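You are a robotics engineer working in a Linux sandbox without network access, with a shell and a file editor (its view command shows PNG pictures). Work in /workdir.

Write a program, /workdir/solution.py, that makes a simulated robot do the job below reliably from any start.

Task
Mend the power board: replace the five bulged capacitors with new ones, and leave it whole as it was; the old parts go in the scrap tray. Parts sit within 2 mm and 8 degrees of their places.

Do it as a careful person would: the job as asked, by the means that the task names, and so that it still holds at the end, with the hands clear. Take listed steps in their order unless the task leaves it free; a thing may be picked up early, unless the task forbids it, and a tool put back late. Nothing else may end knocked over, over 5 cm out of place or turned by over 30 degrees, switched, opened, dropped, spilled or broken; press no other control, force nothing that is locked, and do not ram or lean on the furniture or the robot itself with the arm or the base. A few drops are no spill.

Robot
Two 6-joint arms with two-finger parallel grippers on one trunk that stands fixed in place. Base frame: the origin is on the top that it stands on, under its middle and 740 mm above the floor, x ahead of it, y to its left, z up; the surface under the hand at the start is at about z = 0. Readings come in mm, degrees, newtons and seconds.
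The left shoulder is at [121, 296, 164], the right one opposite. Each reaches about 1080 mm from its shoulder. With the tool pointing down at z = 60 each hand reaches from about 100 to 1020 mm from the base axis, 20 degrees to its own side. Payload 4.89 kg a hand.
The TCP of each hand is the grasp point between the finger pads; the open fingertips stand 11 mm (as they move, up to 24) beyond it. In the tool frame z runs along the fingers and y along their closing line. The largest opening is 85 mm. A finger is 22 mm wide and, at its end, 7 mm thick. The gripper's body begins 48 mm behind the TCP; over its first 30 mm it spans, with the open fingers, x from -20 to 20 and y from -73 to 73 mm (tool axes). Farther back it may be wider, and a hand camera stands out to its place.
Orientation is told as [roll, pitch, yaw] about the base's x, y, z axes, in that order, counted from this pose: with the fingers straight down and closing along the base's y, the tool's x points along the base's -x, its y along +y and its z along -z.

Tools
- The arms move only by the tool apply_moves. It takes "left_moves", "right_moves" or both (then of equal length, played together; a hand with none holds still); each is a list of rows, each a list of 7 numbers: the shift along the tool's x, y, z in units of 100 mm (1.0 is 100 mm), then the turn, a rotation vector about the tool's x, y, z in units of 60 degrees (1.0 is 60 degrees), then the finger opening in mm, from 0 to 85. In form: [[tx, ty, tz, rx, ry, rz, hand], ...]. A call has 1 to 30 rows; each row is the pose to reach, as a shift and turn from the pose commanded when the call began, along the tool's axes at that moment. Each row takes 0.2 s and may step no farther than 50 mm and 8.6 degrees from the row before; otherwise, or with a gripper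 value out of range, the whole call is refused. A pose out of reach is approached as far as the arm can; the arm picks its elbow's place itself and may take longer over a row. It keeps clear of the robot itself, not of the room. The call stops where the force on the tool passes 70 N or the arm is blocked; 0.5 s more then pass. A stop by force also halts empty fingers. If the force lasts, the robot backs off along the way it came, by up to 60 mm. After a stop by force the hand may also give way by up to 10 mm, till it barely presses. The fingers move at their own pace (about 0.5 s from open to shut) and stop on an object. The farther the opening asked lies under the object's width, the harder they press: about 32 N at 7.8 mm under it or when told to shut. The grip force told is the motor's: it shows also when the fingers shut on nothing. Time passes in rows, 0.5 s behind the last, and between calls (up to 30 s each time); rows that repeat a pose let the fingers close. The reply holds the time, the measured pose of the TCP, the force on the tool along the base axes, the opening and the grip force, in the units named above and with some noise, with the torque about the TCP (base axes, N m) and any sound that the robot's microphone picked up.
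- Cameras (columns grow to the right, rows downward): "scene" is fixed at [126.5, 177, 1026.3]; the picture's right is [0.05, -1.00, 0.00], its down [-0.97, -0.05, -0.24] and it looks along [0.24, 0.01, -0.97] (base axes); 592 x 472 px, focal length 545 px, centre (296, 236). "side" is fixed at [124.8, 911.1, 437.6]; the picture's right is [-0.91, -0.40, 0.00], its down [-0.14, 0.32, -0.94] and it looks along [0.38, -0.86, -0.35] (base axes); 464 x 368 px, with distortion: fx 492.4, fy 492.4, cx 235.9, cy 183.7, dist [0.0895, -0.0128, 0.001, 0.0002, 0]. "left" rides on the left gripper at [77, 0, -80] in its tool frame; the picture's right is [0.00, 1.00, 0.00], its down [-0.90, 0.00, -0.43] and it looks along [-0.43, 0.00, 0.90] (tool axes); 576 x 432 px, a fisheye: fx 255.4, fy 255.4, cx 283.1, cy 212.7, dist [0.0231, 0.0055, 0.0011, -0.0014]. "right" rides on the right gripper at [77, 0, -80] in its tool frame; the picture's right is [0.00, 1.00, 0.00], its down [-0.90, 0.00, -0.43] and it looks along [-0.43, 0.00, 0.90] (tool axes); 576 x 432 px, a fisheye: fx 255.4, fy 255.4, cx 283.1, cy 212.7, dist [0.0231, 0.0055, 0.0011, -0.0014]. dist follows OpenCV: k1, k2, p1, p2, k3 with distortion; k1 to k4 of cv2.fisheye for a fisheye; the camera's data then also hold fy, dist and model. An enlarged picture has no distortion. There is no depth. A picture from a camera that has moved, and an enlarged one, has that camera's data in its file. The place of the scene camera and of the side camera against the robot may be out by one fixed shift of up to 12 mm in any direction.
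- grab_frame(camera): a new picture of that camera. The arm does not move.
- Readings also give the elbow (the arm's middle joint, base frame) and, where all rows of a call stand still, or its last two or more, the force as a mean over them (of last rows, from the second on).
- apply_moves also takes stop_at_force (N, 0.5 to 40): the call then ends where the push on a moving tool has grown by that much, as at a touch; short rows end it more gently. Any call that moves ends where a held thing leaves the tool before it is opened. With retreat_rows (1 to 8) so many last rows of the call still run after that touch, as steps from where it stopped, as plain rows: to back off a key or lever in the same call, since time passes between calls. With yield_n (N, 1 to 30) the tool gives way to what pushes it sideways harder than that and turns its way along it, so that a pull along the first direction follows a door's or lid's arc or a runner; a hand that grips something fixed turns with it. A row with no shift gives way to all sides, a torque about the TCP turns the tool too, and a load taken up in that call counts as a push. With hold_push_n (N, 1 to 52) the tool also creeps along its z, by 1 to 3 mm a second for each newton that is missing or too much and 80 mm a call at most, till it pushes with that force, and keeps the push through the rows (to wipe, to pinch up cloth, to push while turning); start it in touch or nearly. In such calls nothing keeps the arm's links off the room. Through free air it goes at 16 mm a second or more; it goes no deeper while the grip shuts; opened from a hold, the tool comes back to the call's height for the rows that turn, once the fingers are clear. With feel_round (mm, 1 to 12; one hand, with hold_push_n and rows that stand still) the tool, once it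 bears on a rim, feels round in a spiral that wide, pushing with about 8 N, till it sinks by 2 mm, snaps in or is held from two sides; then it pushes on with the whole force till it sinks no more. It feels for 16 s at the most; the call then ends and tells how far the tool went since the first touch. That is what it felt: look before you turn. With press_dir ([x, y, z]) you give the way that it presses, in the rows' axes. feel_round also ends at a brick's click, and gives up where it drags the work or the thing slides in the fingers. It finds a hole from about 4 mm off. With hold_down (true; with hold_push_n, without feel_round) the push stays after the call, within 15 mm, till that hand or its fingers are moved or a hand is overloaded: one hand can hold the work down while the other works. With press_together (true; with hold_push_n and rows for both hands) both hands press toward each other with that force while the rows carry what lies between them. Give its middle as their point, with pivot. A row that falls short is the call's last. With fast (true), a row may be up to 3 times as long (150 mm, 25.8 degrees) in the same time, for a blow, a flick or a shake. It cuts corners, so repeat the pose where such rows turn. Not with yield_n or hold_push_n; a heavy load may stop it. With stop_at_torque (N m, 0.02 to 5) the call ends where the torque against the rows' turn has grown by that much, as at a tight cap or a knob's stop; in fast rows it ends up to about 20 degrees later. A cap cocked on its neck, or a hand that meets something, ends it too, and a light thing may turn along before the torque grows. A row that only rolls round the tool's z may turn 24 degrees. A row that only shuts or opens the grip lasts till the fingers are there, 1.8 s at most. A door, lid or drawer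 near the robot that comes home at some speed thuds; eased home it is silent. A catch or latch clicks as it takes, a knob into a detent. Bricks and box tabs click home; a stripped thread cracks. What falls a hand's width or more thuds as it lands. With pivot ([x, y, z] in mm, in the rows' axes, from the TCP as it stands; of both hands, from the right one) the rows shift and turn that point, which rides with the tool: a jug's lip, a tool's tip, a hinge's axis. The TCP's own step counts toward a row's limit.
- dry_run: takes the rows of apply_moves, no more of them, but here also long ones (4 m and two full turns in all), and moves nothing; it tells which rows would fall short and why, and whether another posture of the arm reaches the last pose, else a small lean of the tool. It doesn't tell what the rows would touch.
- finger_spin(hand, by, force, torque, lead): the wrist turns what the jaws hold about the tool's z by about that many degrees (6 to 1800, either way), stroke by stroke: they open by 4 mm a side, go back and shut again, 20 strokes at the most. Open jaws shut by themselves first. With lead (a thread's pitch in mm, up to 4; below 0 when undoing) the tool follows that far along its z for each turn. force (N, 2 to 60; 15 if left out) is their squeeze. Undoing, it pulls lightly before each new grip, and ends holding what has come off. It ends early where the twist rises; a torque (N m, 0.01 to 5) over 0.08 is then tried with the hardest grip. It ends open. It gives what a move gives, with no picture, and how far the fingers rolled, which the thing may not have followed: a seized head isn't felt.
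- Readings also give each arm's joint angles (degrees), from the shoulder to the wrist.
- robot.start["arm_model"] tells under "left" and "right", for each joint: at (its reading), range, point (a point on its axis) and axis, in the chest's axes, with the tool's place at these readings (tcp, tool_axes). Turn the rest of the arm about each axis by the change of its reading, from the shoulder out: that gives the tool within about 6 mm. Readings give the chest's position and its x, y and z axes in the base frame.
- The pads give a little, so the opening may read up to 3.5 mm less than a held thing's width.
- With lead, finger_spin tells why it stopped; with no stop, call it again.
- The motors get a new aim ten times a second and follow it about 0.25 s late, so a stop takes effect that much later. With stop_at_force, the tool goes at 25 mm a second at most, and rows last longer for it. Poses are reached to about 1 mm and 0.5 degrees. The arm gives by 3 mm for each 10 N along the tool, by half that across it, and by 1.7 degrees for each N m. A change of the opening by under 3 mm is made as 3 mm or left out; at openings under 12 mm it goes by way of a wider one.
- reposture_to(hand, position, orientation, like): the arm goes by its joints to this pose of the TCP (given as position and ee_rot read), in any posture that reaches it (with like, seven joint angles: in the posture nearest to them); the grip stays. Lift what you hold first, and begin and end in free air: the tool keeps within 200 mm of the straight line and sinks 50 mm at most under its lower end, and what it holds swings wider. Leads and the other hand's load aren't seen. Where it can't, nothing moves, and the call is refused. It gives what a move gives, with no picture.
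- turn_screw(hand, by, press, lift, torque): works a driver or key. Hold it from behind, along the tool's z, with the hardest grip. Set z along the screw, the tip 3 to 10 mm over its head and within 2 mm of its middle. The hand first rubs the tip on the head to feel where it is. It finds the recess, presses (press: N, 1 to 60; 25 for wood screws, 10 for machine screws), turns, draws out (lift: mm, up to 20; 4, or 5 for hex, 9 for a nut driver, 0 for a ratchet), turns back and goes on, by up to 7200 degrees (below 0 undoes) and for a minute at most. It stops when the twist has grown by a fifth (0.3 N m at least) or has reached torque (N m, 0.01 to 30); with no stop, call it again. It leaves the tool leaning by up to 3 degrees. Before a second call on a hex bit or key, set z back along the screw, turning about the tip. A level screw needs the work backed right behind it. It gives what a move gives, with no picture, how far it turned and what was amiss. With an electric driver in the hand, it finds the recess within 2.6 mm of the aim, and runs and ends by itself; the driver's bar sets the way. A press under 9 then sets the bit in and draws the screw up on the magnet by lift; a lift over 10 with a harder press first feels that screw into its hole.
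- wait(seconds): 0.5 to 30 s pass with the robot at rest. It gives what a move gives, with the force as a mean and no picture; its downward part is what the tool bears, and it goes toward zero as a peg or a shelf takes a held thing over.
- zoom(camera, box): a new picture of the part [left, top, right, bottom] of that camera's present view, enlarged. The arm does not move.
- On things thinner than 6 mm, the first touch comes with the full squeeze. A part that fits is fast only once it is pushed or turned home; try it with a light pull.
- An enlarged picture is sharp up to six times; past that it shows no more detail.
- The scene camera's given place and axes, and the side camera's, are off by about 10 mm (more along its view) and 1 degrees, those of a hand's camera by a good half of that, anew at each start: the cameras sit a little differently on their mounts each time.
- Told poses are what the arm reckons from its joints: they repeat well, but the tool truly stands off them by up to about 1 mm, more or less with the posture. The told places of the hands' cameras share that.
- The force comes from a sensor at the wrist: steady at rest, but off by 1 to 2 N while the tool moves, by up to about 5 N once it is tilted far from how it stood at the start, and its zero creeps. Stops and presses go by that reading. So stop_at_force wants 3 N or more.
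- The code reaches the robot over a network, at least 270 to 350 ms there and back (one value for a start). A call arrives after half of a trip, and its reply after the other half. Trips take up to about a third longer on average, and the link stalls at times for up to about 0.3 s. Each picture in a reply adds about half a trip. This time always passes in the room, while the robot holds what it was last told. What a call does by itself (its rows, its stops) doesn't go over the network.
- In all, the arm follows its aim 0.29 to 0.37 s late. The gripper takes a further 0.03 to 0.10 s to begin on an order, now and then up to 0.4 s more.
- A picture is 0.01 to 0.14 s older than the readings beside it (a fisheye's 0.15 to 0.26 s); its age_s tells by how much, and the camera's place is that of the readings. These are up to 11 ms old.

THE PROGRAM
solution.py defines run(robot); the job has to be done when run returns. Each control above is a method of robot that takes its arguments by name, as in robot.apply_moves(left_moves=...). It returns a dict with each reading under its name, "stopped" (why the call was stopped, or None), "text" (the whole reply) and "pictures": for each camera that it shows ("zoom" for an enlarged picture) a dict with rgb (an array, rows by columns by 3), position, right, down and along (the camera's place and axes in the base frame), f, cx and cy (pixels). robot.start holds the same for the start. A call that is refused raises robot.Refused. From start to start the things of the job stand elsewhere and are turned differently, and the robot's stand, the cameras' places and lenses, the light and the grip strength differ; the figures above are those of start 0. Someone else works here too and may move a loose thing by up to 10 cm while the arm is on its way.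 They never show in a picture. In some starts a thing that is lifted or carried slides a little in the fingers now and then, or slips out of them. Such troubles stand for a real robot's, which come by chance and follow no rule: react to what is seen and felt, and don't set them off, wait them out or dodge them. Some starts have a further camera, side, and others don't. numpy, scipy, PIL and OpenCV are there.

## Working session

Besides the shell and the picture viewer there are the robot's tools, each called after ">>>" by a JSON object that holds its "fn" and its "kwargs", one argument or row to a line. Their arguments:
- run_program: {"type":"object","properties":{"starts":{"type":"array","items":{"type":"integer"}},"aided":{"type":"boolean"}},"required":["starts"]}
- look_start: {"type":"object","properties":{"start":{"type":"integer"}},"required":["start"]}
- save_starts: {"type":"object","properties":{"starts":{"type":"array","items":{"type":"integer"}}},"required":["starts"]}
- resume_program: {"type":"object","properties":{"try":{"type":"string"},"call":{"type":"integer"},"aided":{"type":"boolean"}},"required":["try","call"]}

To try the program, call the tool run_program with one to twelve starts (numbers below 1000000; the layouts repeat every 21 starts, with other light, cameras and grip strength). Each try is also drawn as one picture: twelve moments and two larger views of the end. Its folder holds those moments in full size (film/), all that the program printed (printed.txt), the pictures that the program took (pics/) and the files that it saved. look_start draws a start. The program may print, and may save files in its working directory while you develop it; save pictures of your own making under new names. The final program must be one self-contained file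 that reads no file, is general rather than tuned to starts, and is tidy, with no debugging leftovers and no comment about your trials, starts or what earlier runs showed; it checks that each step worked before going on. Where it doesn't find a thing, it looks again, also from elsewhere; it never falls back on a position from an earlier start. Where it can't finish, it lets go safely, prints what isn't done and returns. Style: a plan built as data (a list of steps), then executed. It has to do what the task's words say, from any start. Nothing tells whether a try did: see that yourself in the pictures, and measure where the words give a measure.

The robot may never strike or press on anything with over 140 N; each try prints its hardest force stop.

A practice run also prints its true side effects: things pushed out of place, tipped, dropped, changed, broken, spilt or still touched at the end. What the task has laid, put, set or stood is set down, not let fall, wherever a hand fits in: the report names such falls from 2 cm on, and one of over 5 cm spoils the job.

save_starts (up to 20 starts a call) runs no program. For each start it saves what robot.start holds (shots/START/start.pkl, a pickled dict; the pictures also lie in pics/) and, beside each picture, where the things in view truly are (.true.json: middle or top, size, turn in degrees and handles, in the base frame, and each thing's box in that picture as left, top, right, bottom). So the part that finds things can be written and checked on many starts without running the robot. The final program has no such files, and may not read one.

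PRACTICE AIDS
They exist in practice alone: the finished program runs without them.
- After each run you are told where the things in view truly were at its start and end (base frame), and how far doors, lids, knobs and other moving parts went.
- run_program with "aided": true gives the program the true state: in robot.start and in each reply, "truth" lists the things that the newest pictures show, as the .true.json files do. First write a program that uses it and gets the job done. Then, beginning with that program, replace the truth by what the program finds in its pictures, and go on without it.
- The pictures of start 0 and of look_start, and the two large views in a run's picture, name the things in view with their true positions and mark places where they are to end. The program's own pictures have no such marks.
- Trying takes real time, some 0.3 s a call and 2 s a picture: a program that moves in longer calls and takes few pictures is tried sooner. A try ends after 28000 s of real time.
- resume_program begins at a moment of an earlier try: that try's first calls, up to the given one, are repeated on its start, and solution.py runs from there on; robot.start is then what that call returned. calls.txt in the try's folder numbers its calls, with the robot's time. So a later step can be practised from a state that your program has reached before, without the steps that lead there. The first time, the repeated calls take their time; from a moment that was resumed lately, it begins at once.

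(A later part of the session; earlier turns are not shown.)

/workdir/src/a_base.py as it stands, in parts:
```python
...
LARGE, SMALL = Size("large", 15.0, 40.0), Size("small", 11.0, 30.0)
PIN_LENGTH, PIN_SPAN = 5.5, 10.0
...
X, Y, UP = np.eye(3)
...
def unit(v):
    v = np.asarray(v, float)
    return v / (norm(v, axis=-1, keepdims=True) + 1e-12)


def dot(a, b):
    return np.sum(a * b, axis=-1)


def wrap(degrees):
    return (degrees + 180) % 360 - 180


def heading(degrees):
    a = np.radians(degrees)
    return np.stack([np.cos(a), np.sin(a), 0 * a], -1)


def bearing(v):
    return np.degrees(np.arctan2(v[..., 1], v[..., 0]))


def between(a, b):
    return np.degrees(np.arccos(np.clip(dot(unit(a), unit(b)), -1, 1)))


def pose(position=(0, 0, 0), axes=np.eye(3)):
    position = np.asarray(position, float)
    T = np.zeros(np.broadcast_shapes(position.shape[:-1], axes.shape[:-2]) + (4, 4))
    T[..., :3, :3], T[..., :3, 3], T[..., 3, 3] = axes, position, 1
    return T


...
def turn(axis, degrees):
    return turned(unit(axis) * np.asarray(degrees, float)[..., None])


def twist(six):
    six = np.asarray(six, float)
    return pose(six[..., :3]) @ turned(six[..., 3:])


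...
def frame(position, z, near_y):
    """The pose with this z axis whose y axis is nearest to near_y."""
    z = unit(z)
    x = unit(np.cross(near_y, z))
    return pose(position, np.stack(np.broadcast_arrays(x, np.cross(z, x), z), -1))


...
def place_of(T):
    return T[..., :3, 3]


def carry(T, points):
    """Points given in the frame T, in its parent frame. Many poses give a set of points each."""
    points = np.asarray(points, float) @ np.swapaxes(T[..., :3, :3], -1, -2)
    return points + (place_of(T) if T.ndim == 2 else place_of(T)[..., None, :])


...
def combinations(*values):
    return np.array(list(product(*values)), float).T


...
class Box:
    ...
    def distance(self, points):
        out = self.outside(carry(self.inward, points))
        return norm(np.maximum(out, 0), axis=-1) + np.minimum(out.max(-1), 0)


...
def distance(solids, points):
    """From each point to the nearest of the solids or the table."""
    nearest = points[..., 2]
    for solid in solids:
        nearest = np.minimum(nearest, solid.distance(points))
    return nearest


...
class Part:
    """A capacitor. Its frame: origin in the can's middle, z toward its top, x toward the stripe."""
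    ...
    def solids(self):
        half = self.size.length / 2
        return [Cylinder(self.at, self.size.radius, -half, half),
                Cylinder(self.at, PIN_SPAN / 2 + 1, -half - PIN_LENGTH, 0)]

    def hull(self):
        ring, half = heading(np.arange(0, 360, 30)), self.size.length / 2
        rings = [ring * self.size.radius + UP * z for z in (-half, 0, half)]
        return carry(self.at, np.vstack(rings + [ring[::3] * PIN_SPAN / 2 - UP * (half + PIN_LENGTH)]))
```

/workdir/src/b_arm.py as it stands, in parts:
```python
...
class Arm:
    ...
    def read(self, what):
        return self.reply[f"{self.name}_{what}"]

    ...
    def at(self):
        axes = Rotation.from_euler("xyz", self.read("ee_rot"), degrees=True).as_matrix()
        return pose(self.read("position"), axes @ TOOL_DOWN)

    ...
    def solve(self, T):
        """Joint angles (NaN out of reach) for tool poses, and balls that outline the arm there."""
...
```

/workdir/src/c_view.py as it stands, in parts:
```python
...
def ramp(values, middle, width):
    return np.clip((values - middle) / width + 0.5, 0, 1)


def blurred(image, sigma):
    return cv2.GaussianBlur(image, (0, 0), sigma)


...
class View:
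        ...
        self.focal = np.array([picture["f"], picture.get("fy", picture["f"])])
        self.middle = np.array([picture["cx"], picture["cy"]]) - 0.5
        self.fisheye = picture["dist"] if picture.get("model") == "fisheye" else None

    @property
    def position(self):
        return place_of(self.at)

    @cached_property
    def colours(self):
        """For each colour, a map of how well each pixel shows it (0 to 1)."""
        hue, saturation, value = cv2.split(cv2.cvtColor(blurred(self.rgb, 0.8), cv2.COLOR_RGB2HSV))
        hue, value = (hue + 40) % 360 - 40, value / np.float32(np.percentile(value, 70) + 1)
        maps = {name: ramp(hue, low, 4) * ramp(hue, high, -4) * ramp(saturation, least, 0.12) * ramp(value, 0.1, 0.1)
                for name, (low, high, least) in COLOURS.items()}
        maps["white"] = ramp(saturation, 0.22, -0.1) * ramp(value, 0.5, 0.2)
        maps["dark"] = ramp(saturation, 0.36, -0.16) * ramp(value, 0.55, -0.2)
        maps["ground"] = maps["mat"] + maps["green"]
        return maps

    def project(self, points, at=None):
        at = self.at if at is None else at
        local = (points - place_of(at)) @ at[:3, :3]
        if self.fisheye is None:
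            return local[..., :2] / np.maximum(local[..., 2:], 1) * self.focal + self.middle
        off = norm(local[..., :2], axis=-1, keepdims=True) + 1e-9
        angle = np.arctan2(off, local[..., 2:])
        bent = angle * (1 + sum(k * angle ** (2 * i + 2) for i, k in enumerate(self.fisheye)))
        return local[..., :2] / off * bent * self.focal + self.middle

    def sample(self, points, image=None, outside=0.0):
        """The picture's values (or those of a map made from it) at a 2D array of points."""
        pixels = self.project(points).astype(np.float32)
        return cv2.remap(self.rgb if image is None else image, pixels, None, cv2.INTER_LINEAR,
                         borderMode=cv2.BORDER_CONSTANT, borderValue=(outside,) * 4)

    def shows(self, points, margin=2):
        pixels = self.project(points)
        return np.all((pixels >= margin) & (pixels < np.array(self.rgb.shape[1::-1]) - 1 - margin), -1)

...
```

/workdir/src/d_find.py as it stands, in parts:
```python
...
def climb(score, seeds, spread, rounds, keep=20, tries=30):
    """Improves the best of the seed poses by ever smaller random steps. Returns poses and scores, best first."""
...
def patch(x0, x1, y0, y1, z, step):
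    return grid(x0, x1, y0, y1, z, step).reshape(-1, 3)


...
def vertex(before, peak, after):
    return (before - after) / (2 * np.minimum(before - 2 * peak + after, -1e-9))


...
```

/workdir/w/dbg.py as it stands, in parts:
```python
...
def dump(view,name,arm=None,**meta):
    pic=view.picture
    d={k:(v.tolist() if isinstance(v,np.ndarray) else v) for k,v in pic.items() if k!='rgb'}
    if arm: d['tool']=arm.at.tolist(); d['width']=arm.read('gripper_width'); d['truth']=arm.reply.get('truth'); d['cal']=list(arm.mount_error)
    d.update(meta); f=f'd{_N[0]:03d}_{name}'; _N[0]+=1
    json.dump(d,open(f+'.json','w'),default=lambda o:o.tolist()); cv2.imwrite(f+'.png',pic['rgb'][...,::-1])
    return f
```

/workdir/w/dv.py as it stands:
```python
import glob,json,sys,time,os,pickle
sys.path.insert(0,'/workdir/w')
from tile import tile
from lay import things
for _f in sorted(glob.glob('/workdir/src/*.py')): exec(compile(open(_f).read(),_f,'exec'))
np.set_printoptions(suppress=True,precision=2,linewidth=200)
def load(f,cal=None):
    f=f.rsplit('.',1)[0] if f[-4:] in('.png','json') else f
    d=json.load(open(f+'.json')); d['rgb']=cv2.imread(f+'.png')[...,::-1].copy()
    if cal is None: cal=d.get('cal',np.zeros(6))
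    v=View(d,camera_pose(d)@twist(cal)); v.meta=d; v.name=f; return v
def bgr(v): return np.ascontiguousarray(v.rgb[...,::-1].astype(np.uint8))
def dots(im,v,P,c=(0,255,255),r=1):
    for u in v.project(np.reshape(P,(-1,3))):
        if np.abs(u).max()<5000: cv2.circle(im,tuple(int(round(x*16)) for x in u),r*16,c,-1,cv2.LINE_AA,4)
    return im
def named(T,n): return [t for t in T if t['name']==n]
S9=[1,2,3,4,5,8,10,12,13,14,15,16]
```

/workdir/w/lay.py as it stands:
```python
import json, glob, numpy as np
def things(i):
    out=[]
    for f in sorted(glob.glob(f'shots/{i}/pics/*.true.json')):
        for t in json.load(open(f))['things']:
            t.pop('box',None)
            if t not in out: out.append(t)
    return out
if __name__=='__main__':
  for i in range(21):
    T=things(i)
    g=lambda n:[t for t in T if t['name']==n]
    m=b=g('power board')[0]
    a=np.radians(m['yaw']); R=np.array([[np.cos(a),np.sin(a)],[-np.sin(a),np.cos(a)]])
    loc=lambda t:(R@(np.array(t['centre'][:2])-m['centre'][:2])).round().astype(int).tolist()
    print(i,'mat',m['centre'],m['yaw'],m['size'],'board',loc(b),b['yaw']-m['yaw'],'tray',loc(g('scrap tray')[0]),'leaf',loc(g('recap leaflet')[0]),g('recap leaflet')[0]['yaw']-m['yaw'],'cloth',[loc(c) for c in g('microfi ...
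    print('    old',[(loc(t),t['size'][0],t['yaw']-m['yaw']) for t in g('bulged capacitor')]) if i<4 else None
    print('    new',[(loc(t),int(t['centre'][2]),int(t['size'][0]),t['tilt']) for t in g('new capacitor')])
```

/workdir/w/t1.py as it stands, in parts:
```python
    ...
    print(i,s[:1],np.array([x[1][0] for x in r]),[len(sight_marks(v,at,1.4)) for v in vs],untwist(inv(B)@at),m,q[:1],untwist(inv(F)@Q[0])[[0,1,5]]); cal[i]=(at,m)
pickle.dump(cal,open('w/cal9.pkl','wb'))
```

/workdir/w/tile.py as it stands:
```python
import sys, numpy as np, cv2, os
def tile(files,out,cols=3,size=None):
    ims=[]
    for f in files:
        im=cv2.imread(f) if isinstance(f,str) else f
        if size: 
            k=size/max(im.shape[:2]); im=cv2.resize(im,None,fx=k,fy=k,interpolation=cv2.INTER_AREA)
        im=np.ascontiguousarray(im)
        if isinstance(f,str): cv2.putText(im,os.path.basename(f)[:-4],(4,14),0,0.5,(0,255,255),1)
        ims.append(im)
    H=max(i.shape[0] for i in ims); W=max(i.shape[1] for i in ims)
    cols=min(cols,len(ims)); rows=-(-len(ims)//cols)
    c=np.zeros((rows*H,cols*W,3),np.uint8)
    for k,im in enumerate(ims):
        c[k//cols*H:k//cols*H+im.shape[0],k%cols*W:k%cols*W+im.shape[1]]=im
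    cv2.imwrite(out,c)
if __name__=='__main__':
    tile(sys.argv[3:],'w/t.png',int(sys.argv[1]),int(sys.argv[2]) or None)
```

View /workdir/w/t.png

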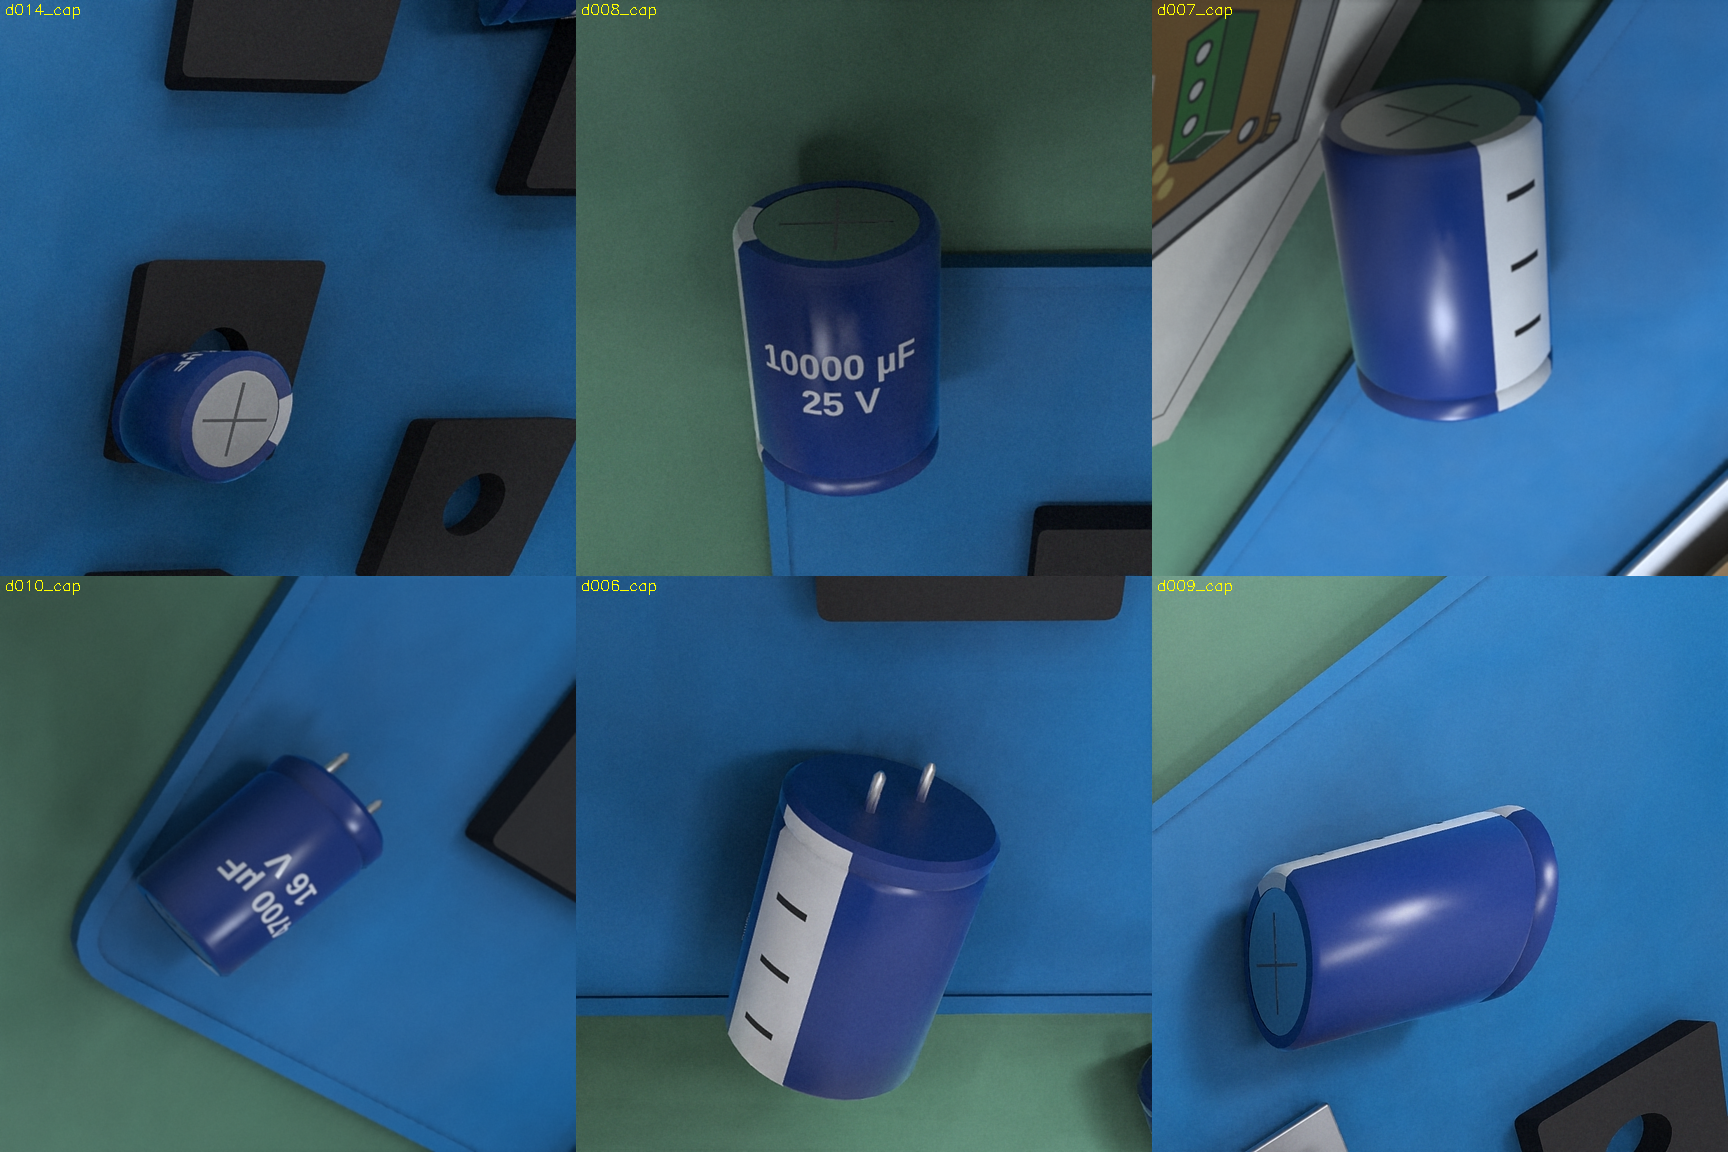

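```bash
cd /workdir && python3 w/lay.py | grep new | cut -c1-200 | cat -n
```

```text
     1	    new [([-104, 159], 15, 29, 90), ([-225, 106], 19, 29, 90), ([-295, 84], 15, 22, 90), ([-334, -50], 11, 22, 90), ([-340, 15], 11, 22, 90)]
     2	    new [([-169, 164], 15, 29, 90), ([-304, 132], 19, 29, 90), ([-204, 69], 18, 22, 67), ([-221, -91], 15, 22, 90), ([-261, -3], 24, 22, 0)]
     3	    new [([-50, 141], 19, 29, 91), ([-154, -85], 19, 29, 90), ([-288, 123], 15, 22, 90), ([-307, -29], 15, 22, 90), ([-317, 12], 15, 22, 90)]
     4	    new [([9, 163], 15, 29, 90), ([-216, -62], 22, 29, 76), ([-135, -91], 15, 22, 90), ([-257, -112], 15, 22, 90), ([-296, -55], 15, 22, 90)]
     5	    new [([71, 99], 19, 29, 90), ([-154, -149], 23, 29, 9), ([-212, 41], 15, 22, 90), ([-296, -1], 15, 22, 90), ([-356, -21], 11, 22, 90)]
     6	    new [([-161, 112], 19, 29, 90), ([-137, -99], 19, 29, 90), ([-222, 159], 11, 22, 90), ([-345, -115], 11, 22, 90), ([-258, -86], 20, 22, 49)]
     7	    new [([-52, 159], 15, 29, 90), ([-156, -71], 19, 29, 90), ([-287, 152], 13, 22, 98), ([-287, -13], 15, 22, 90), ([-220, -73], 15, 22, 90)]
     8	    new [([-152, 104], 19, 29, 90), ([-166, -163], 15, 29, 90), ([-338, 59], 11, 22, 90), ([-289, -91], 15, 22, 90), ([-315, -26], 15, 22, 90)]
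     9	    new [([-150, 127], 19, 29, 90), ([-325, 98], 23, 29, 6), ([-179, -165], 11, 22, 90), ([-368, -68], 11, 22, 90), ([-212, -114], 15, 22, 90)]
    10	    new [([-106, 102], 19, 29, 90), ([-285, -171], 15, 29, 90), ([-160, -160], 11, 22, 90), ([-284, -132], 15, 22, 90), ([-262, -40], 22, 22, 90)]
    11	    new [([-234, 159], 15, 29, 90), ([-294, 161], 15, 29, 90), ([-306, -124], 15, 22, 90), ([-214, -25], 15, 22, 90), ([-273, -34], 20, 22, 29)]
    12	    new [([-62, 153], 17, 29, 96), ([-171, -72], 19, 29, 90), ([-298, 116], 15, 22, 90), ([-280, -124], 15, 22, 90), ([-354, -44], 11, 22, 90)]
    13	    new [([45, 160], 15, 29, 90), ([-166, -57], 25, 29, 22), ([-308, 54], 15, 22, 90), ([-359, -110], 11, 22, 90), ([-316, -123], 15, 22, 91)]
    14	    new [([-175, 55], 28, 29, 0), ([-242, -109], 19, 29, 90), ([-357, 59], 11, 22, 90), ([-345, -94], 11, 22, 90), ([-275, 1], 20, 22, 46)]
    15	    new [([-207, 24], 19, 29, 90), ([-344, -36], 15, 29, 90), ([-266, 166], 11, 22, 90), ([-342, -66], 11, 22, 90), ([-228, -104], 15, 22, 90)]
    16	    new [([-60, 162], 22, 29, 55), ([-302, 55], 19, 29, 90), ([-271, 121], 15, 22, 90), ([-347, -110], 11, 22, 90), ([-234, -15], 22, 22, 90)]
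    17	    new [([-233, 65], 26, 29, 90), ([-306, 76], 19, 29, 90), ([-222, -103], 15, 22, 90), ([-252, -93], 18, 22, 73), ([-219, -54], 15, 22, 90)]
    18	    new [([-212, 114], 19, 29, 90), ([-348, 69], 15, 29, 90), ([-256, -152], 11, 22, 90), ([-200, 8], 15, 22, 90), ([-343, -67], 11, 22, 90)]
    19	    new [([-216, 30], 19, 29, 90), ([77, -126], 19, 29, 90), ([-295, 14], 15, 22, 90), ([-374, -59], 11, 22, 90), ([-351, 26], 11, 22, 90)]
    20	    new [([-214, 48], 19, 29, 90), ([-172, -85], 19, 29, 90), ([-249, 163], 11, 22, 90), ([-204, -127], 15, 22, 90), ([-256, -101], 15, 22, 90)]
    21	    new [([-175, 113], 19, 29, 90), ([-298, 90], 19, 29, 90), ([-187, -99], 15, 22, 90), ([-298, -99], 15, 22, 90), ([-361, -61], 11, 22, 90)]
```

```bash
cd /workdir && cat > src/e_parts.py <<'E'


# ---------------------------------------------------------------- finding capacitors

STRIPE_HALF_ANGLE = 22.5
SHAPE = {LARGE: [0, 0, 1.0, 1.0, 0.8, 0.8, 2.7, 0, 22.5], SMALL: [0, 0, 1.0, 1.0, 0.8, 0.8, 2.3, 0, 22.5]}


def silhouette(size, eye, count):
    """The outline seen from an eye (or each of many) in the part's frame, as points of a unit cylinder.

    It comes in four runs: both sides, the top rim and the bottom rim."""
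    facing = bearing(eye)[..., None]
    wide = np.degrees(np.arccos(np.minimum(size.radius / norm(eye[..., :2], axis=-1, keepdims=True), 1)))
    share = np.linspace(-1, 1, 2 * count + 1)[1::2]
    runs = [heading(facing + side * wide) + UP * (0.76 * share[:, None] + 0.12) for side in (-1, 1)]
    for end in (1, -1):
        open_to_view = end * eye[..., 2:] > size.length / 2
        runs.append(heading(facing + np.where(open_to_view, 180 + share * (180 - wide), share * wide)) + end * UP)
    return np.concatenate(runs, -2)


def edges(part, view, count=24):
    """Points on the part's edges that the view should show, and the directions across them, in the part's frame."""
    dr, dh, tr, tz, br, bz, inset, sink, stripe = SHAPE[part.size]
    radius, half = part.size.radius + dr, part.size.length / 2 + dh
    eye = carry(inv(part.at), view.position)
    outline = silhouette(part.size, eye, count)
    points, along = [outline[:2 * count] * (radius, radius, half)], [np.tile(UP, (2 * count, 1))]
    for rim, cr, cz in zip(np.split(outline[2 * count:], 2), (tr, br), (tz, bz)):
        corners = rim * (radius, radius, half - cz), rim * (radius - cr, radius - cr, half)
        across = np.cross(np.cross(UP, rim), corners[0] - eye)
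        outer = abs(dot(across, corners[0])) > abs(dot(across, corners[1]))
        points.append(np.where(outer[:, None], *corners))
        along.append(np.cross(UP, rim))
    if between(eye - half * UP, UP) < 76:
        ring = heading(np.linspace(0, 360, 2 * count, endpoint=False))
        points.append(ring * (radius - inset) + (half - sink) * UP)
        along.append(np.cross(UP, ring))
    for side in heading(np.array([-stripe, stripe])):
        if between(eye - radius * side, side) < 72:
            points.append(radius * side + outline[:count] * half * UP)
            along.append(np.tile(UP, (count, 1)))
    points = np.vstack(points)
    return points, unit(np.cross(np.vstack(along), points - eye))


def seek_edges(part, view, reach):
    """For the part's edges: points, directions across, the nearest strong edge in the picture, and its strength."""
    points, across = edges(part, view)
    offsets = np.arange(-reach - 0.3, reach + 0.35, 0.1)
    lines = carry(part.at, points[:, None] + offsets[:, None] * across[:, None])
    shades = view.sample(lines, view.shades)
    contrast = norm(shades[:, 4:] - shades[:, :-4], axis=-1)
    inner, offsets = contrast[:, 1:-1], offsets[3:-3]
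    peaks = (inner >= contrast[:, :-2]) & (inner >= contrast[:, 2:])
    best = np.argmax(peaks * np.sqrt(inner) * np.exp(-0.7 * (offsets / reach) ** 2), 1)
    rows = np.arange(len(points))
    shift = offsets[best] + 0.1 * np.clip(vertex(*(contrast[rows, best + k] for k in range(3))), -1, 1)
    seen = carry(part.at, points + shift[:, None] * across)
    return points, across @ part.at[:3, :3].T, seen, (peaks * ramp(inner, 0.1, 0.14))[rows, best] * view.shows(seen)


def fit_edges(part, views, reaches, about=None, doubt=(9, 9, 9, 30, 30, 30)):
    """The part moved so that its edges lie on those in the pictures; doubt is how far it may be off about a pose."""
    start, about, found = part.at, part.at if about is None else about, np.zeros(6)

    def placed(x):
        return about @ twist(x) @ inv(about) @ start

    for reach in reaches:
        points, across, seen, strength = map(np.concatenate, zip(*[seek_edges(part, view, reach) for view in views]))
        misses = dot(carry(placed(found + np.eye(7, 6) * 0.01), points) - seen, across)
        slopes, step = (misses[:6] - misses[6]).T / 0.01, np.zeros(6)
        for _ in range(4):
            weight = strength / (1 + ((misses[6] + slopes @ step) / (0.3 * reach)) ** 2) / 0.3 ** 2
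            step = -np.linalg.solve(slopes.T * weight @ slopes + np.diag(np.power(doubt, -2.0)),
                                    slopes.T * weight @ misses[6] + found / np.square(doubt))
        found = found + step
        part = replace(part, at=placed(found))
    return part


def skin(part, views, radius, height, normal):
    """Round each circle on the part: how much of it is in view, looks like sleeve, and looks white."""
    ring = heading(np.arange(0, 360, 5))[:, None]
    points = carry(part.at, ring * np.reshape(radius, (-1, 1)) + UP * np.reshape(height, (-1, 1)))
    normals = (ring * normal[0] + UP * normal[1]) @ part.at[:3, :3].T
    totals = 0
    for view in views:
        facing = np.maximum(dot(normals, unit(view.position - points)) - 0.1, 0) * view.shows(points)
        shades = [view.sample(points, view.colours[colour]) for colour in ("old" if part.old else "new", "white")]
        totals = totals + np.mean([facing, facing * shades[0], facing * shades[1]], -1)
    return totals / len(views)


def turn_to_stripe(part, views):
    radius, half = part.size.radius, part.size.length / 2
    _, sleeve, white = (skin(part, views, radius, np.linspace(-0.7, 0.85, 9) * half, (1, 0))
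                        + 0.5 * skin(part, views, radius - np.array([1.0, 1.6]), half, (0.3, 0.95)))
    return replace(part, at=part.at @ turn(UP, 5 * ndimage.uniform_filter1d(white - sleeve, 9, mode="wrap").argmax()))


def pin_gleam(part, views):
    """How clearly two bright pins stand at the part's foot, whichever way it is rolled."""
    ring = heading(np.arange(0, 360, 6))[:, None] * PIN_SPAN / 2
    pins = carry(part.at, ring - UP * (part.size.length / 2 + np.linspace(0.8, PIN_LENGTH - 0.7, 6))[:, None])
    gleam = 0
    for view in views:
        aside = 1.4 * unit(np.cross(part.axis, pins - view.position))
        middle, *beside = (view.sample(pins + k * aside, view.shades).min(-1) for k in (0, -1, 1))
        gleam = gleam + ramp(middle - np.maximum(*beside), 0.25, 0.3).mean(1)
    return (gleam + np.roll(gleam, len(ring) // 2)).max() / 2 / len(views)


def rated(part, views):
    """The part with a score from 0 to about 1 for how well its edges, colours, lid and pins match the pictures."""
    radius, half = part.size.radius, part.size.length / 2
    sharp = np.mean(np.concatenate([seek_edges(part, view, 0.4)[3] for view in views]))
    side, sleeve, white = skin(part, views, radius, np.linspace(-0.9, 0.9, 9) * half, (1, 0))
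    on_stripe = abs(wrap(np.arange(0, 360, 5))) < STRIPE_HALF_ANGLE
    coloured = np.where(on_stripe, white, sleeve + 0.4 * white).sum() / (side.sum() + 1e-6)
    lid, sleeve_on_lid, _ = skin(part, views, np.linspace(0.2, 0.7, 4) * radius, half, (0, 1)).mean(1)
    ends = 0.3 * (lid - 2 * sleeve_on_lid) + 0.2 * pin_gleam(part, views)
    DBG[:] = sharp, coloured, lid, sleeve_on_lid, pin_gleam(part, views)
    return replace(part, score=sharp * coloured + np.clip(ends, -0.2, 0.15))
DBG = np.zeros(5)


def refine(part, views):
    """The best fit near a rough pose, with either end as the top."""
    fits = []
    for flip in (0, 180):
        trial = turn_to_stripe(replace(part, at=part.at @ turn(X, flip)), views)
        trial = turn_to_stripe(fit_edges(trial, views, (3, 3, 2, 1.5)), views)
        fits.append(rated(fit_edges(trial, views, (1.5, 1, 0.6)), views))
    return max(fits, key=lambda fit: fit.score)


def find_parts(views, old, around, reach):
    """All loose capacitors of one kind that the views show within reach of a place."""
    colour, parts, random = "old" if old else "new", [], np.random.default_rng(0)
    maps = [view.colours[colour] + 0.7 * view.colours["white"] for view in views]
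    space = np.vstack([patch(-reach, reach, -reach, reach, z, 4) for z in range(10, 62, 4)]) + around * (1, 1, 0)
    ball = 7 * unit(combinations(*[(-1, 0, 1)] * 3).T)
    space = space[np.all([view.sample(space[::1].reshape(13, -1, 3), blurred(view.colours[colour], 6)).ravel() > 0.1 for view in views], 0)]
    unclaimed = [view.colours[colour].copy() for view in views]

    def score(poses, size, gap):
        total, scale = 0, np.array([size.radius, size.radius, size.length / 2])
        for view, shade in zip(views, maps):
            outline = silhouette(size, carry(inv(poses), [view.position])[:, 0], 5)
            for extent, weight in ((0.55 * scale, 0.6), (scale - gap, 1), (scale + gap, -0.7)):
                total = total + weight * view.sample(carry(poses, outline * extent), shade).mean(-1)
        return total

    for _ in range(7):
        if not len(space):
            break
        filled = np.min([view.sample(space[:, None] + ball, shade).mean(1) for view, shade in zip(views, unclaimed)], 0)
        if filled.max() < 0.3:
            break
        near = norm(space - space[filled.argmax()], axis=1) < 16
        centres = random.choice(space[near & (filled > 0.5 * filled.max())], 1500)
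        seeds = frame(centres, random.normal(size=centres.shape), UP + 0.01)
        fits = []
        for size in (LARGE, SMALL):
            poses, _ = climb(lambda T: score(T, size, 2.0), seeds, (2.5, 2.5, 2.5, 12, 12, 0), 10, keep=16, tries=24)
            for _ in range(3):
                if len(poses):
                    fits.append(refine(Part(size, old, poses[0]), views))
                    poses = poses[(norm(place_of(poses - poses[0]), axis=1) > 4) | (abs(poses[:, :3, 2] @ poses[0, :3, 2]) < 0.95)]
        best = max(fits, key=lambda fit: fit.score)
        LOG.append((filled.max(), sorted([(round(f.score, 2), f.size.name[0]) for f in fits])[::-1]))
        if best.score > 0.55 and distance([s for part in parts for s in part.solids()], best.centre) > 7:
            parts.append(best)
            for view, *shades in zip(views, maps, unclaimed):
                for shade in shades:
                    cv2.fillConvexPoly(shade, cv2.convexHull(view.project(best.hull()).round().astype(np.int32)), 0)
        else:
            space = space[~near]
    return parts
LOG = []
E
python3 - <<'E'
s=open('/workdir/src/c_view.py').read()
s=s.replace('''    def project(self''','''    @cached_property
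    def shades(self):
        """The picture on a scale on which an edge is as strong in shadow as in light."""
        return np.log(blurred(self.rgb, 0.9) + np.float32(20))

    def project(self''',1)
open('/workdir/src/c_view.py','w').write(s)
E
cat > w/t3.py <<'E'
from dv import *
cal=pickle.load(open('w/cal9.pkl','rb')); ims=[]; out=[]
for i in (list(map(int,sys.argv[1:])) or S9):
    fs=sorted(glob.glob(f'runs/009_start{i}/d*_cap.png'))
    for k in range(0,10,2):
        vs=[load(f,cal[i][1]) for f in fs[k:k+2]]; c=vs[0].meta['cap']; t=time.time(); LOG.clear()
        ps=find_parts(vs,False,np.array(c['centre']),40)
        p=min(ps,key=lambda p:norm(p.centre-c['centre'])) if ps else None
        if p:
            rated(p,vs); e=p.centre-2.75*p.axis-c['centre']
            print(i,k,len(ps),p.size.name[0],int(c['size'][0]),e,round(p.tilt-c['tilt'],1),round(p.score,2),DBG,round(time.time()-t,1),'BAD' if norm(e)>2.5 else '',[l[1][0] for l in LOG])
            out.append((i,fs[k:k+2],p.size.name,p.at,p.score))
        else: print(i,k,'NONE',LOG)
        if p is None or norm(e)>2.5:
          for v in vs:
            im=bgr(v)
            for q in ps: dots(im,v,carry(q.at,edges(q,v)[0]))
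            cv2.putText(im,f'{i} {k}',(5,25),0,1,(0,255,255),2); ims.append(im)
if ims: tile(ims[:16],'w/t.png',4,440)
pickle.dump(out,open('w/fits9.pkl','wb'))
E
python3 w/t3.py
```

```text
1 0 1 s 29 [ 2.58  1.11 11.26] 19.9 0.59 [0.62 0.93 0.02 0.02 0.11] 1.0 BAD [(np.float64(0.53), 's'), (np.float64(0.5), 'l'), (np.float64(0.59), 's')]
1 2 1 l 29 [ 0.63 -0.18 -0.11] 7.4 0.9 [0.86 0.91 0.11 0.   0.46] 0.4  [(np.float64(0.9), 'l')]
1 4 1 s 22 [ 0.18 -0.38  0.92] -3.1 0.89 [0.79 0.94 0.36 0.1  0.51] 0.4  [(np.float64(0.89), 's')]
1 6 1 s 22 [ 0.15 -1.2  -0.12] 1.5 1.01 [0.96 0.9  0.04 0.   0.67] 0.4  [(np.float64(1.01), 's')]
1 8 1 s 22 [-0.18 -0.87 -0.78] 2.5 0.71 [0.77 0.73 0.74 0.04 0.05] 0.4  [(np.float64(0.71), 's')]
2 0 1 l 29 [-0.83 -0.63  0.35] 7.7 0.68 [0.69 0.86 0.05 0.   0.38] 1.0  [(np.float64(0.5), 'l'), (np.float64(0.52), 's'), (np.float64(0.68), 'l')]
2 2 1 l 29 [ 0.26 -0.39 -0.69] -2.0 0.88 [0.82 0.89 0.17 0.   0.5 ] 1.3  [(np.float64(0.44), 'l'), (np.float64(0.54), 'l'), (np.float64(0.46), 's'), (np.float64(0.88), 'l')]
2 4 1 s 22 [-0.16 -0.64 -0.96] 0.5 1.0 [0.97 0.87 0.   0.   0.83] 0.4  [(np.float64(1.0), 's')]
2 6 1 s 22 [-0.73  0.68 -0.14] 3.3 0.73 [0.68 0.91 0.11 0.03 0.5 ] 1.3  [(np.float64(0.3), 's'), (np.float64(0.73), 's'), (np.float64(0.25), 's'), (np.float64(0.19), 's')]
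2 8 2 s 22 [-0.39  0.66 -0.55] -0.1 1.03 [0.99 0.89 0.   0.   0.86] 0.6  [(np.float64(1.03), 's'), (np.float64(0.77), 's')]
3 0 1 l 29 [ 1.67  0.02 -0.14] -2.2 0.88 [0.82 0.9  0.16 0.   0.5 ] 0.3  [(np.float64(0.88), 'l')]
3 2 1 l 29 [0.46 0.82 0.01] 0.1 1.02 [0.96 0.9  0.26 0.01 0.5 ] 0.6  [(np.float64(1.02), 'l'), (np.float64(0.18), 'l')]
3 4 1 s 22 [ 0.93  1.   -0.61] 0.1 1.01 [0.98 0.87 0.   0.   0.83] 0.3  [(np.float64(1.01), 's')]
3 6 1 s 22 [ 1.32  1.3  -0.21] 0.6 1.0 [0.96 0.89 0.01 0.   0.75] 0.3  [(np.float64(1.0), 's')]
3 8 1 s 22 [ 1.14  0.49 -0.49] 0.1 1.01 [0.97 0.88 0.   0.   0.82] 0.3  [(np.float64(1.01), 's')]
4 0 1 l 29 [-0.8  -0.56 -0.55] -4.5 0.93 [0.87 0.97 0.17 0.01 0.25] 0.3  [(np.float64(0.93), 'l')]
4 2 1 l 29 [-1.78 -3.51  0.14] 8.7 0.56 [0.74 0.56 0.67 0.01 0.01] 0.6 BAD [(np.float64(0.49), 's'), (np.float64(0.56), 'l')]
4 4 1 s 22 [-2.52 -1.76  6.81] 45.3 0.59 [0.68 0.77 0.   0.   0.33] 0.3 BAD [(np.float64(0.59), 's')]
4 6 1 s 22 [-1.28 -0.22 -0.28] 0.4 1.04 [0.99 0.9  0.   0.   0.83] 0.3  [(np.float64(1.04), 's')]
4 8 1 s 22 [-0.37 -0.    0.62] 1.5 0.87 [0.8  0.9  0.12 0.   0.61] 0.3  [(np.float64(0.87), 's')]
5 0 1 l 29 [-0.33  0.18 -1.23] 0.7 0.77 [0.73 0.92 0.15 0.   0.25] 1.0  [(np.float64(0.53), 's'), (np.float64(0.48), 's'), (np.float64(0.77), 'l')]
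5 2 1 l 29 [-0.8   0.16 -0.89] 0.2 1.04 [0.94 0.96 0.15 0.   0.5 ] 0.3  [(np.float64(1.04), 'l')]
5 4 1 s 22 [-0.41 -0.17 -0.58] 1.5 1.05 [0.98 0.92 0.02 0.   0.74] 0.3  [(np.float64(1.05), 's')]
5 6 1 s 22 [-0.58 -0.21 -0.36] 2.3 0.9 [0.83 0.91 0.15 0.   0.61] 0.4  [(np.float64(0.9), 's')]
5 8 1 s 22 [3.72 0.03 3.43] 82.0 0.9 [0.99 0.89 0.   0.   0.03] 0.3 BAD [(np.float64(0.9), 's')]
8 0 1 l 29 [ 0.43 -0.11 -0.71] -2.0 0.97 [0.93 0.89 0.14 0.   0.5 ] 0.3  [(np.float64(0.97), 'l')]
8 2 NONE [(np.float32(0.67118186), [(np.float64(0.42), 'l'), (np.float64(0.36), 's'), (np.float64(0.36), 's'), (np.float64(0.35), 's'), (np.float64(0.26), 'l'), (np.float64(0.22), 'l')]), (np.float32(0.35494313), [(np.float64(0.39), 's'), (np.float64(0.34), 's'), (np.float64(0.33), 'l'), (np.float64(0.31), 'l'), (np.float64(0.22), 'l'), (np.float64(0.2), 's')]), (np.float32(0.32710493), [(np.float64(0.45), 'l'), (np.float64(0.4), 's'), (np.float64(0.37), 's'), (np.float64(0.34), 's'), (np.float64(0.32), 'l'), (np.float64(0.26), 'l')])]
8 4 1 s 22 [ 0.89 -0.15 -0.44] -4.5 0.98 [0.9  0.93 0.2  0.01 0.45] 1.0  [(np.float64(0.98), 's'), (np.float64(0.26), 's'), (np.float64(0.18), 'l')]
8 6 1 s 22 [4.47 0.89 9.8 ] 54.0 0.6 [0.69 0.79 0.   0.   0.25] 0.4 BAD [(np.float64(0.6), 's')]
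8 8 1 s 22 [ 0.65 -0.83  0.7 ] 0.1 0.95 [0.96 0.83 0.   0.   0.75] 0.4  [(np.float64(0.95), 's')]
10 0 1 l 29 [ 0.52 -0.65 -0.79] 1.3 0.95 [0.89 0.91 0.12 0.   0.5 ] 1.1  [(np.float64(0.45), 's'), (np.float64(0.46), 'l'), (np.float64(0.95), 'l')]
10 2 1 l 29 [-0.24 -0.93 -1.34] -3.2 0.84 [0.78 0.9  0.17 0.   0.46] 0.4  [(np.float64(0.84), 'l')]
10 4 1 s 22 [ 0.57 -1.28 -1.19] -0.1 1.01 [0.96 0.91 0.   0.   0.66] 0.3  [(np.float64(1.01), 's')]
10 6 1 s 22 [ 0.12 -0.91 -1.3 ] 0.5 0.98 [0.95 0.87 0.   0.   0.83] 0.4  [(np.float64(0.98), 's')]
10 8 1 s 22 [-1.72 -0.08  3.3 ] 122.3 0.79 [0.96 0.82 0.   0.   0.  ] 0.4 BAD [(np.float64(0.79), 's')]
12 0 1 l 29 [-0.95  1.12 -0.17] -10.5 0.81 [0.79 0.94 0.22 0.06 0.21] 0.4  [(np.float64(0.81), 'l')]
12 2 1 l 29 [-0.64  0.83 -1.51] -3.0 0.95 [0.91 0.88 0.67 0.02 0.07] 0.4  [(np.float64(0.95), 'l')]
12 4 1 s 22 [-1.43  0.75 -0.97] -0.3 1.03 [0.99 0.89 0.   0.   0.85] 0.4  [(np.float64(1.03), 's')]
12 6 1 s 22 [-1.54  0.56 -0.91] 2.5 0.82 [0.75 0.91 0.14 0.   0.5 ] 1.0  [(np.float64(0.82), 's'), (np.float64(0.27), 's'), (np.float64(0.19), 's')]
12 8 2 s 22 [-2.16 -0.16  7.49] 52.8 0.55 [0.72 0.69 0.   0.   0.29] 1.3 BAD [(np.float64(0.37), 's'), (np.float64(0.55), 's'), (np.float64(0.36), 's'), (np.float64(0.76), 's')]
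13 0 1 l 29 [-0.8  -0.37  0.18] 0.2 1.01 [0.9  0.95 0.73 0.   0.16] 0.3  [(np.float64(1.01), 'l')]
13 2 1 l 29 [-1.38 -0.45 -0.37] -2.0 1.02 [0.95 0.92 0.16 0.   0.5 ] 0.4  [(np.float64(1.02), 'l')]
13 4 1 s 22 [-1.32 -0.96 -0.16] 0.7 1.0 [0.99 0.87 0.   0.   0.69] 0.4  [(np.float64(1.0), 's')]
13 6 1 s 22 [-1.24 -0.99 -0.03] -0.1 0.95 [0.96 0.83 0.   0.   0.83] 0.4  [(np.float64(0.95), 's')]
13 8 1 s 22 [-1.24 -4.19  3.31] 88.2 0.85 [0.98 0.85 0.   0.   0.05] 0.4 BAD [(np.float64(0.85), 's')]
14 0 1 s 29 [ 3.16  1.22 20.75] 51.2 0.56 [0.61 0.88 0.   0.   0.11] 0.4 BAD [(np.float64(0.56), 's')]
14 2 2 l 29 [ 0.17 -0.36  0.72] -2.3 0.95 [0.85 0.94 0.15 0.   0.51] 0.6  [(np.float64(0.69), 's'), (np.float64(0.95), 'l')]
14 4 1 s 22 [-2.14  0.83  2.01] 5.8 0.72 [0.68 0.9  0.   0.   0.53] 0.7 BAD [(np.float64(0.55), 's'), (np.float64(0.72), 's')]
14 6 2 s 22 [-2.3   3.58  3.93] 33.2 0.61 [0.7  0.84 0.   0.   0.14] 0.7 BAD [(np.float64(0.61), 's'), (np.float64(0.61), 's')]
14 8 1 s 22 [-2.48 -0.18  0.2 ] 0.7 0.97 [0.95 0.86 0.   0.   0.84] 0.4  [(np.float64(0.97), 's')]
15 0 1 l 29 [ 4.8  -2.67  1.94] 69.6 0.84 [0.93 0.9  0.   0.   0.02] 0.4 BAD [(np.float64(0.84), 'l')]
15 2 1 l 29 [ 2.08 -1.41 -1.46] 0.5 1.05 [0.95 0.95 0.13 0.   0.5 ] 0.4 BAD [(np.float64(1.05), 'l')]
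15 4 1 s 22 [ 1.32 -1.39 -0.24] -0.3 0.94 [0.93 0.85 0.   0.   0.92] 0.4  [(np.float64(0.94), 's')]
15 6 1 s 22 [ 0.95 -1.34 -0.89] -0.5 1.01 [0.97 0.89 0.   0.   1.  ] 0.3  [(np.float64(1.01), 's')]
15 8 1 s 22 [ 0.89 -2.02 -0.86] -0.1 1.06 [1.   0.91 0.   0.   0.98] 0.3  [(np.float64(1.06), 's')]
16 0 1 l 29 [-0.57  0.54 -1.23] -2.0 1.02 [0.93 0.95 0.14 0.02 0.5 ] 0.4  [(np.float64(1.02), 'l')]
16 2 1 l 29 [-2.4   0.13 -1.04] -2.3 0.82 [0.79 0.92 0.15 0.   0.25] 0.4 BAD [(np.float64(0.82), 'l')]
16 4 3 s 22 [-1.66 -0.14  0.03] 9.3 0.83 [0.83 0.87 0.08 0.   0.44] 1.0  [(np.float64(0.83), 's'), (np.float64(0.6), 's'), (np.float64(0.88), 's')]
16 6 3 s 22 [-1.75  0.2  -0.8 ] 1.4 0.79 [0.75 0.93 0.29 0.17 0.5 ] 1.1  [(np.float64(0.87), 's'), (np.float64(0.68), 's'), (np.float64(0.79), 's')]
16 8 1 s 22 [-2.08  0.43 -0.97] 0.6 0.94 [0.89 0.89 0.   0.   0.92] 0.6  [(np.float64(0.94), 's'), (np.float64(0.24), 's')]
```

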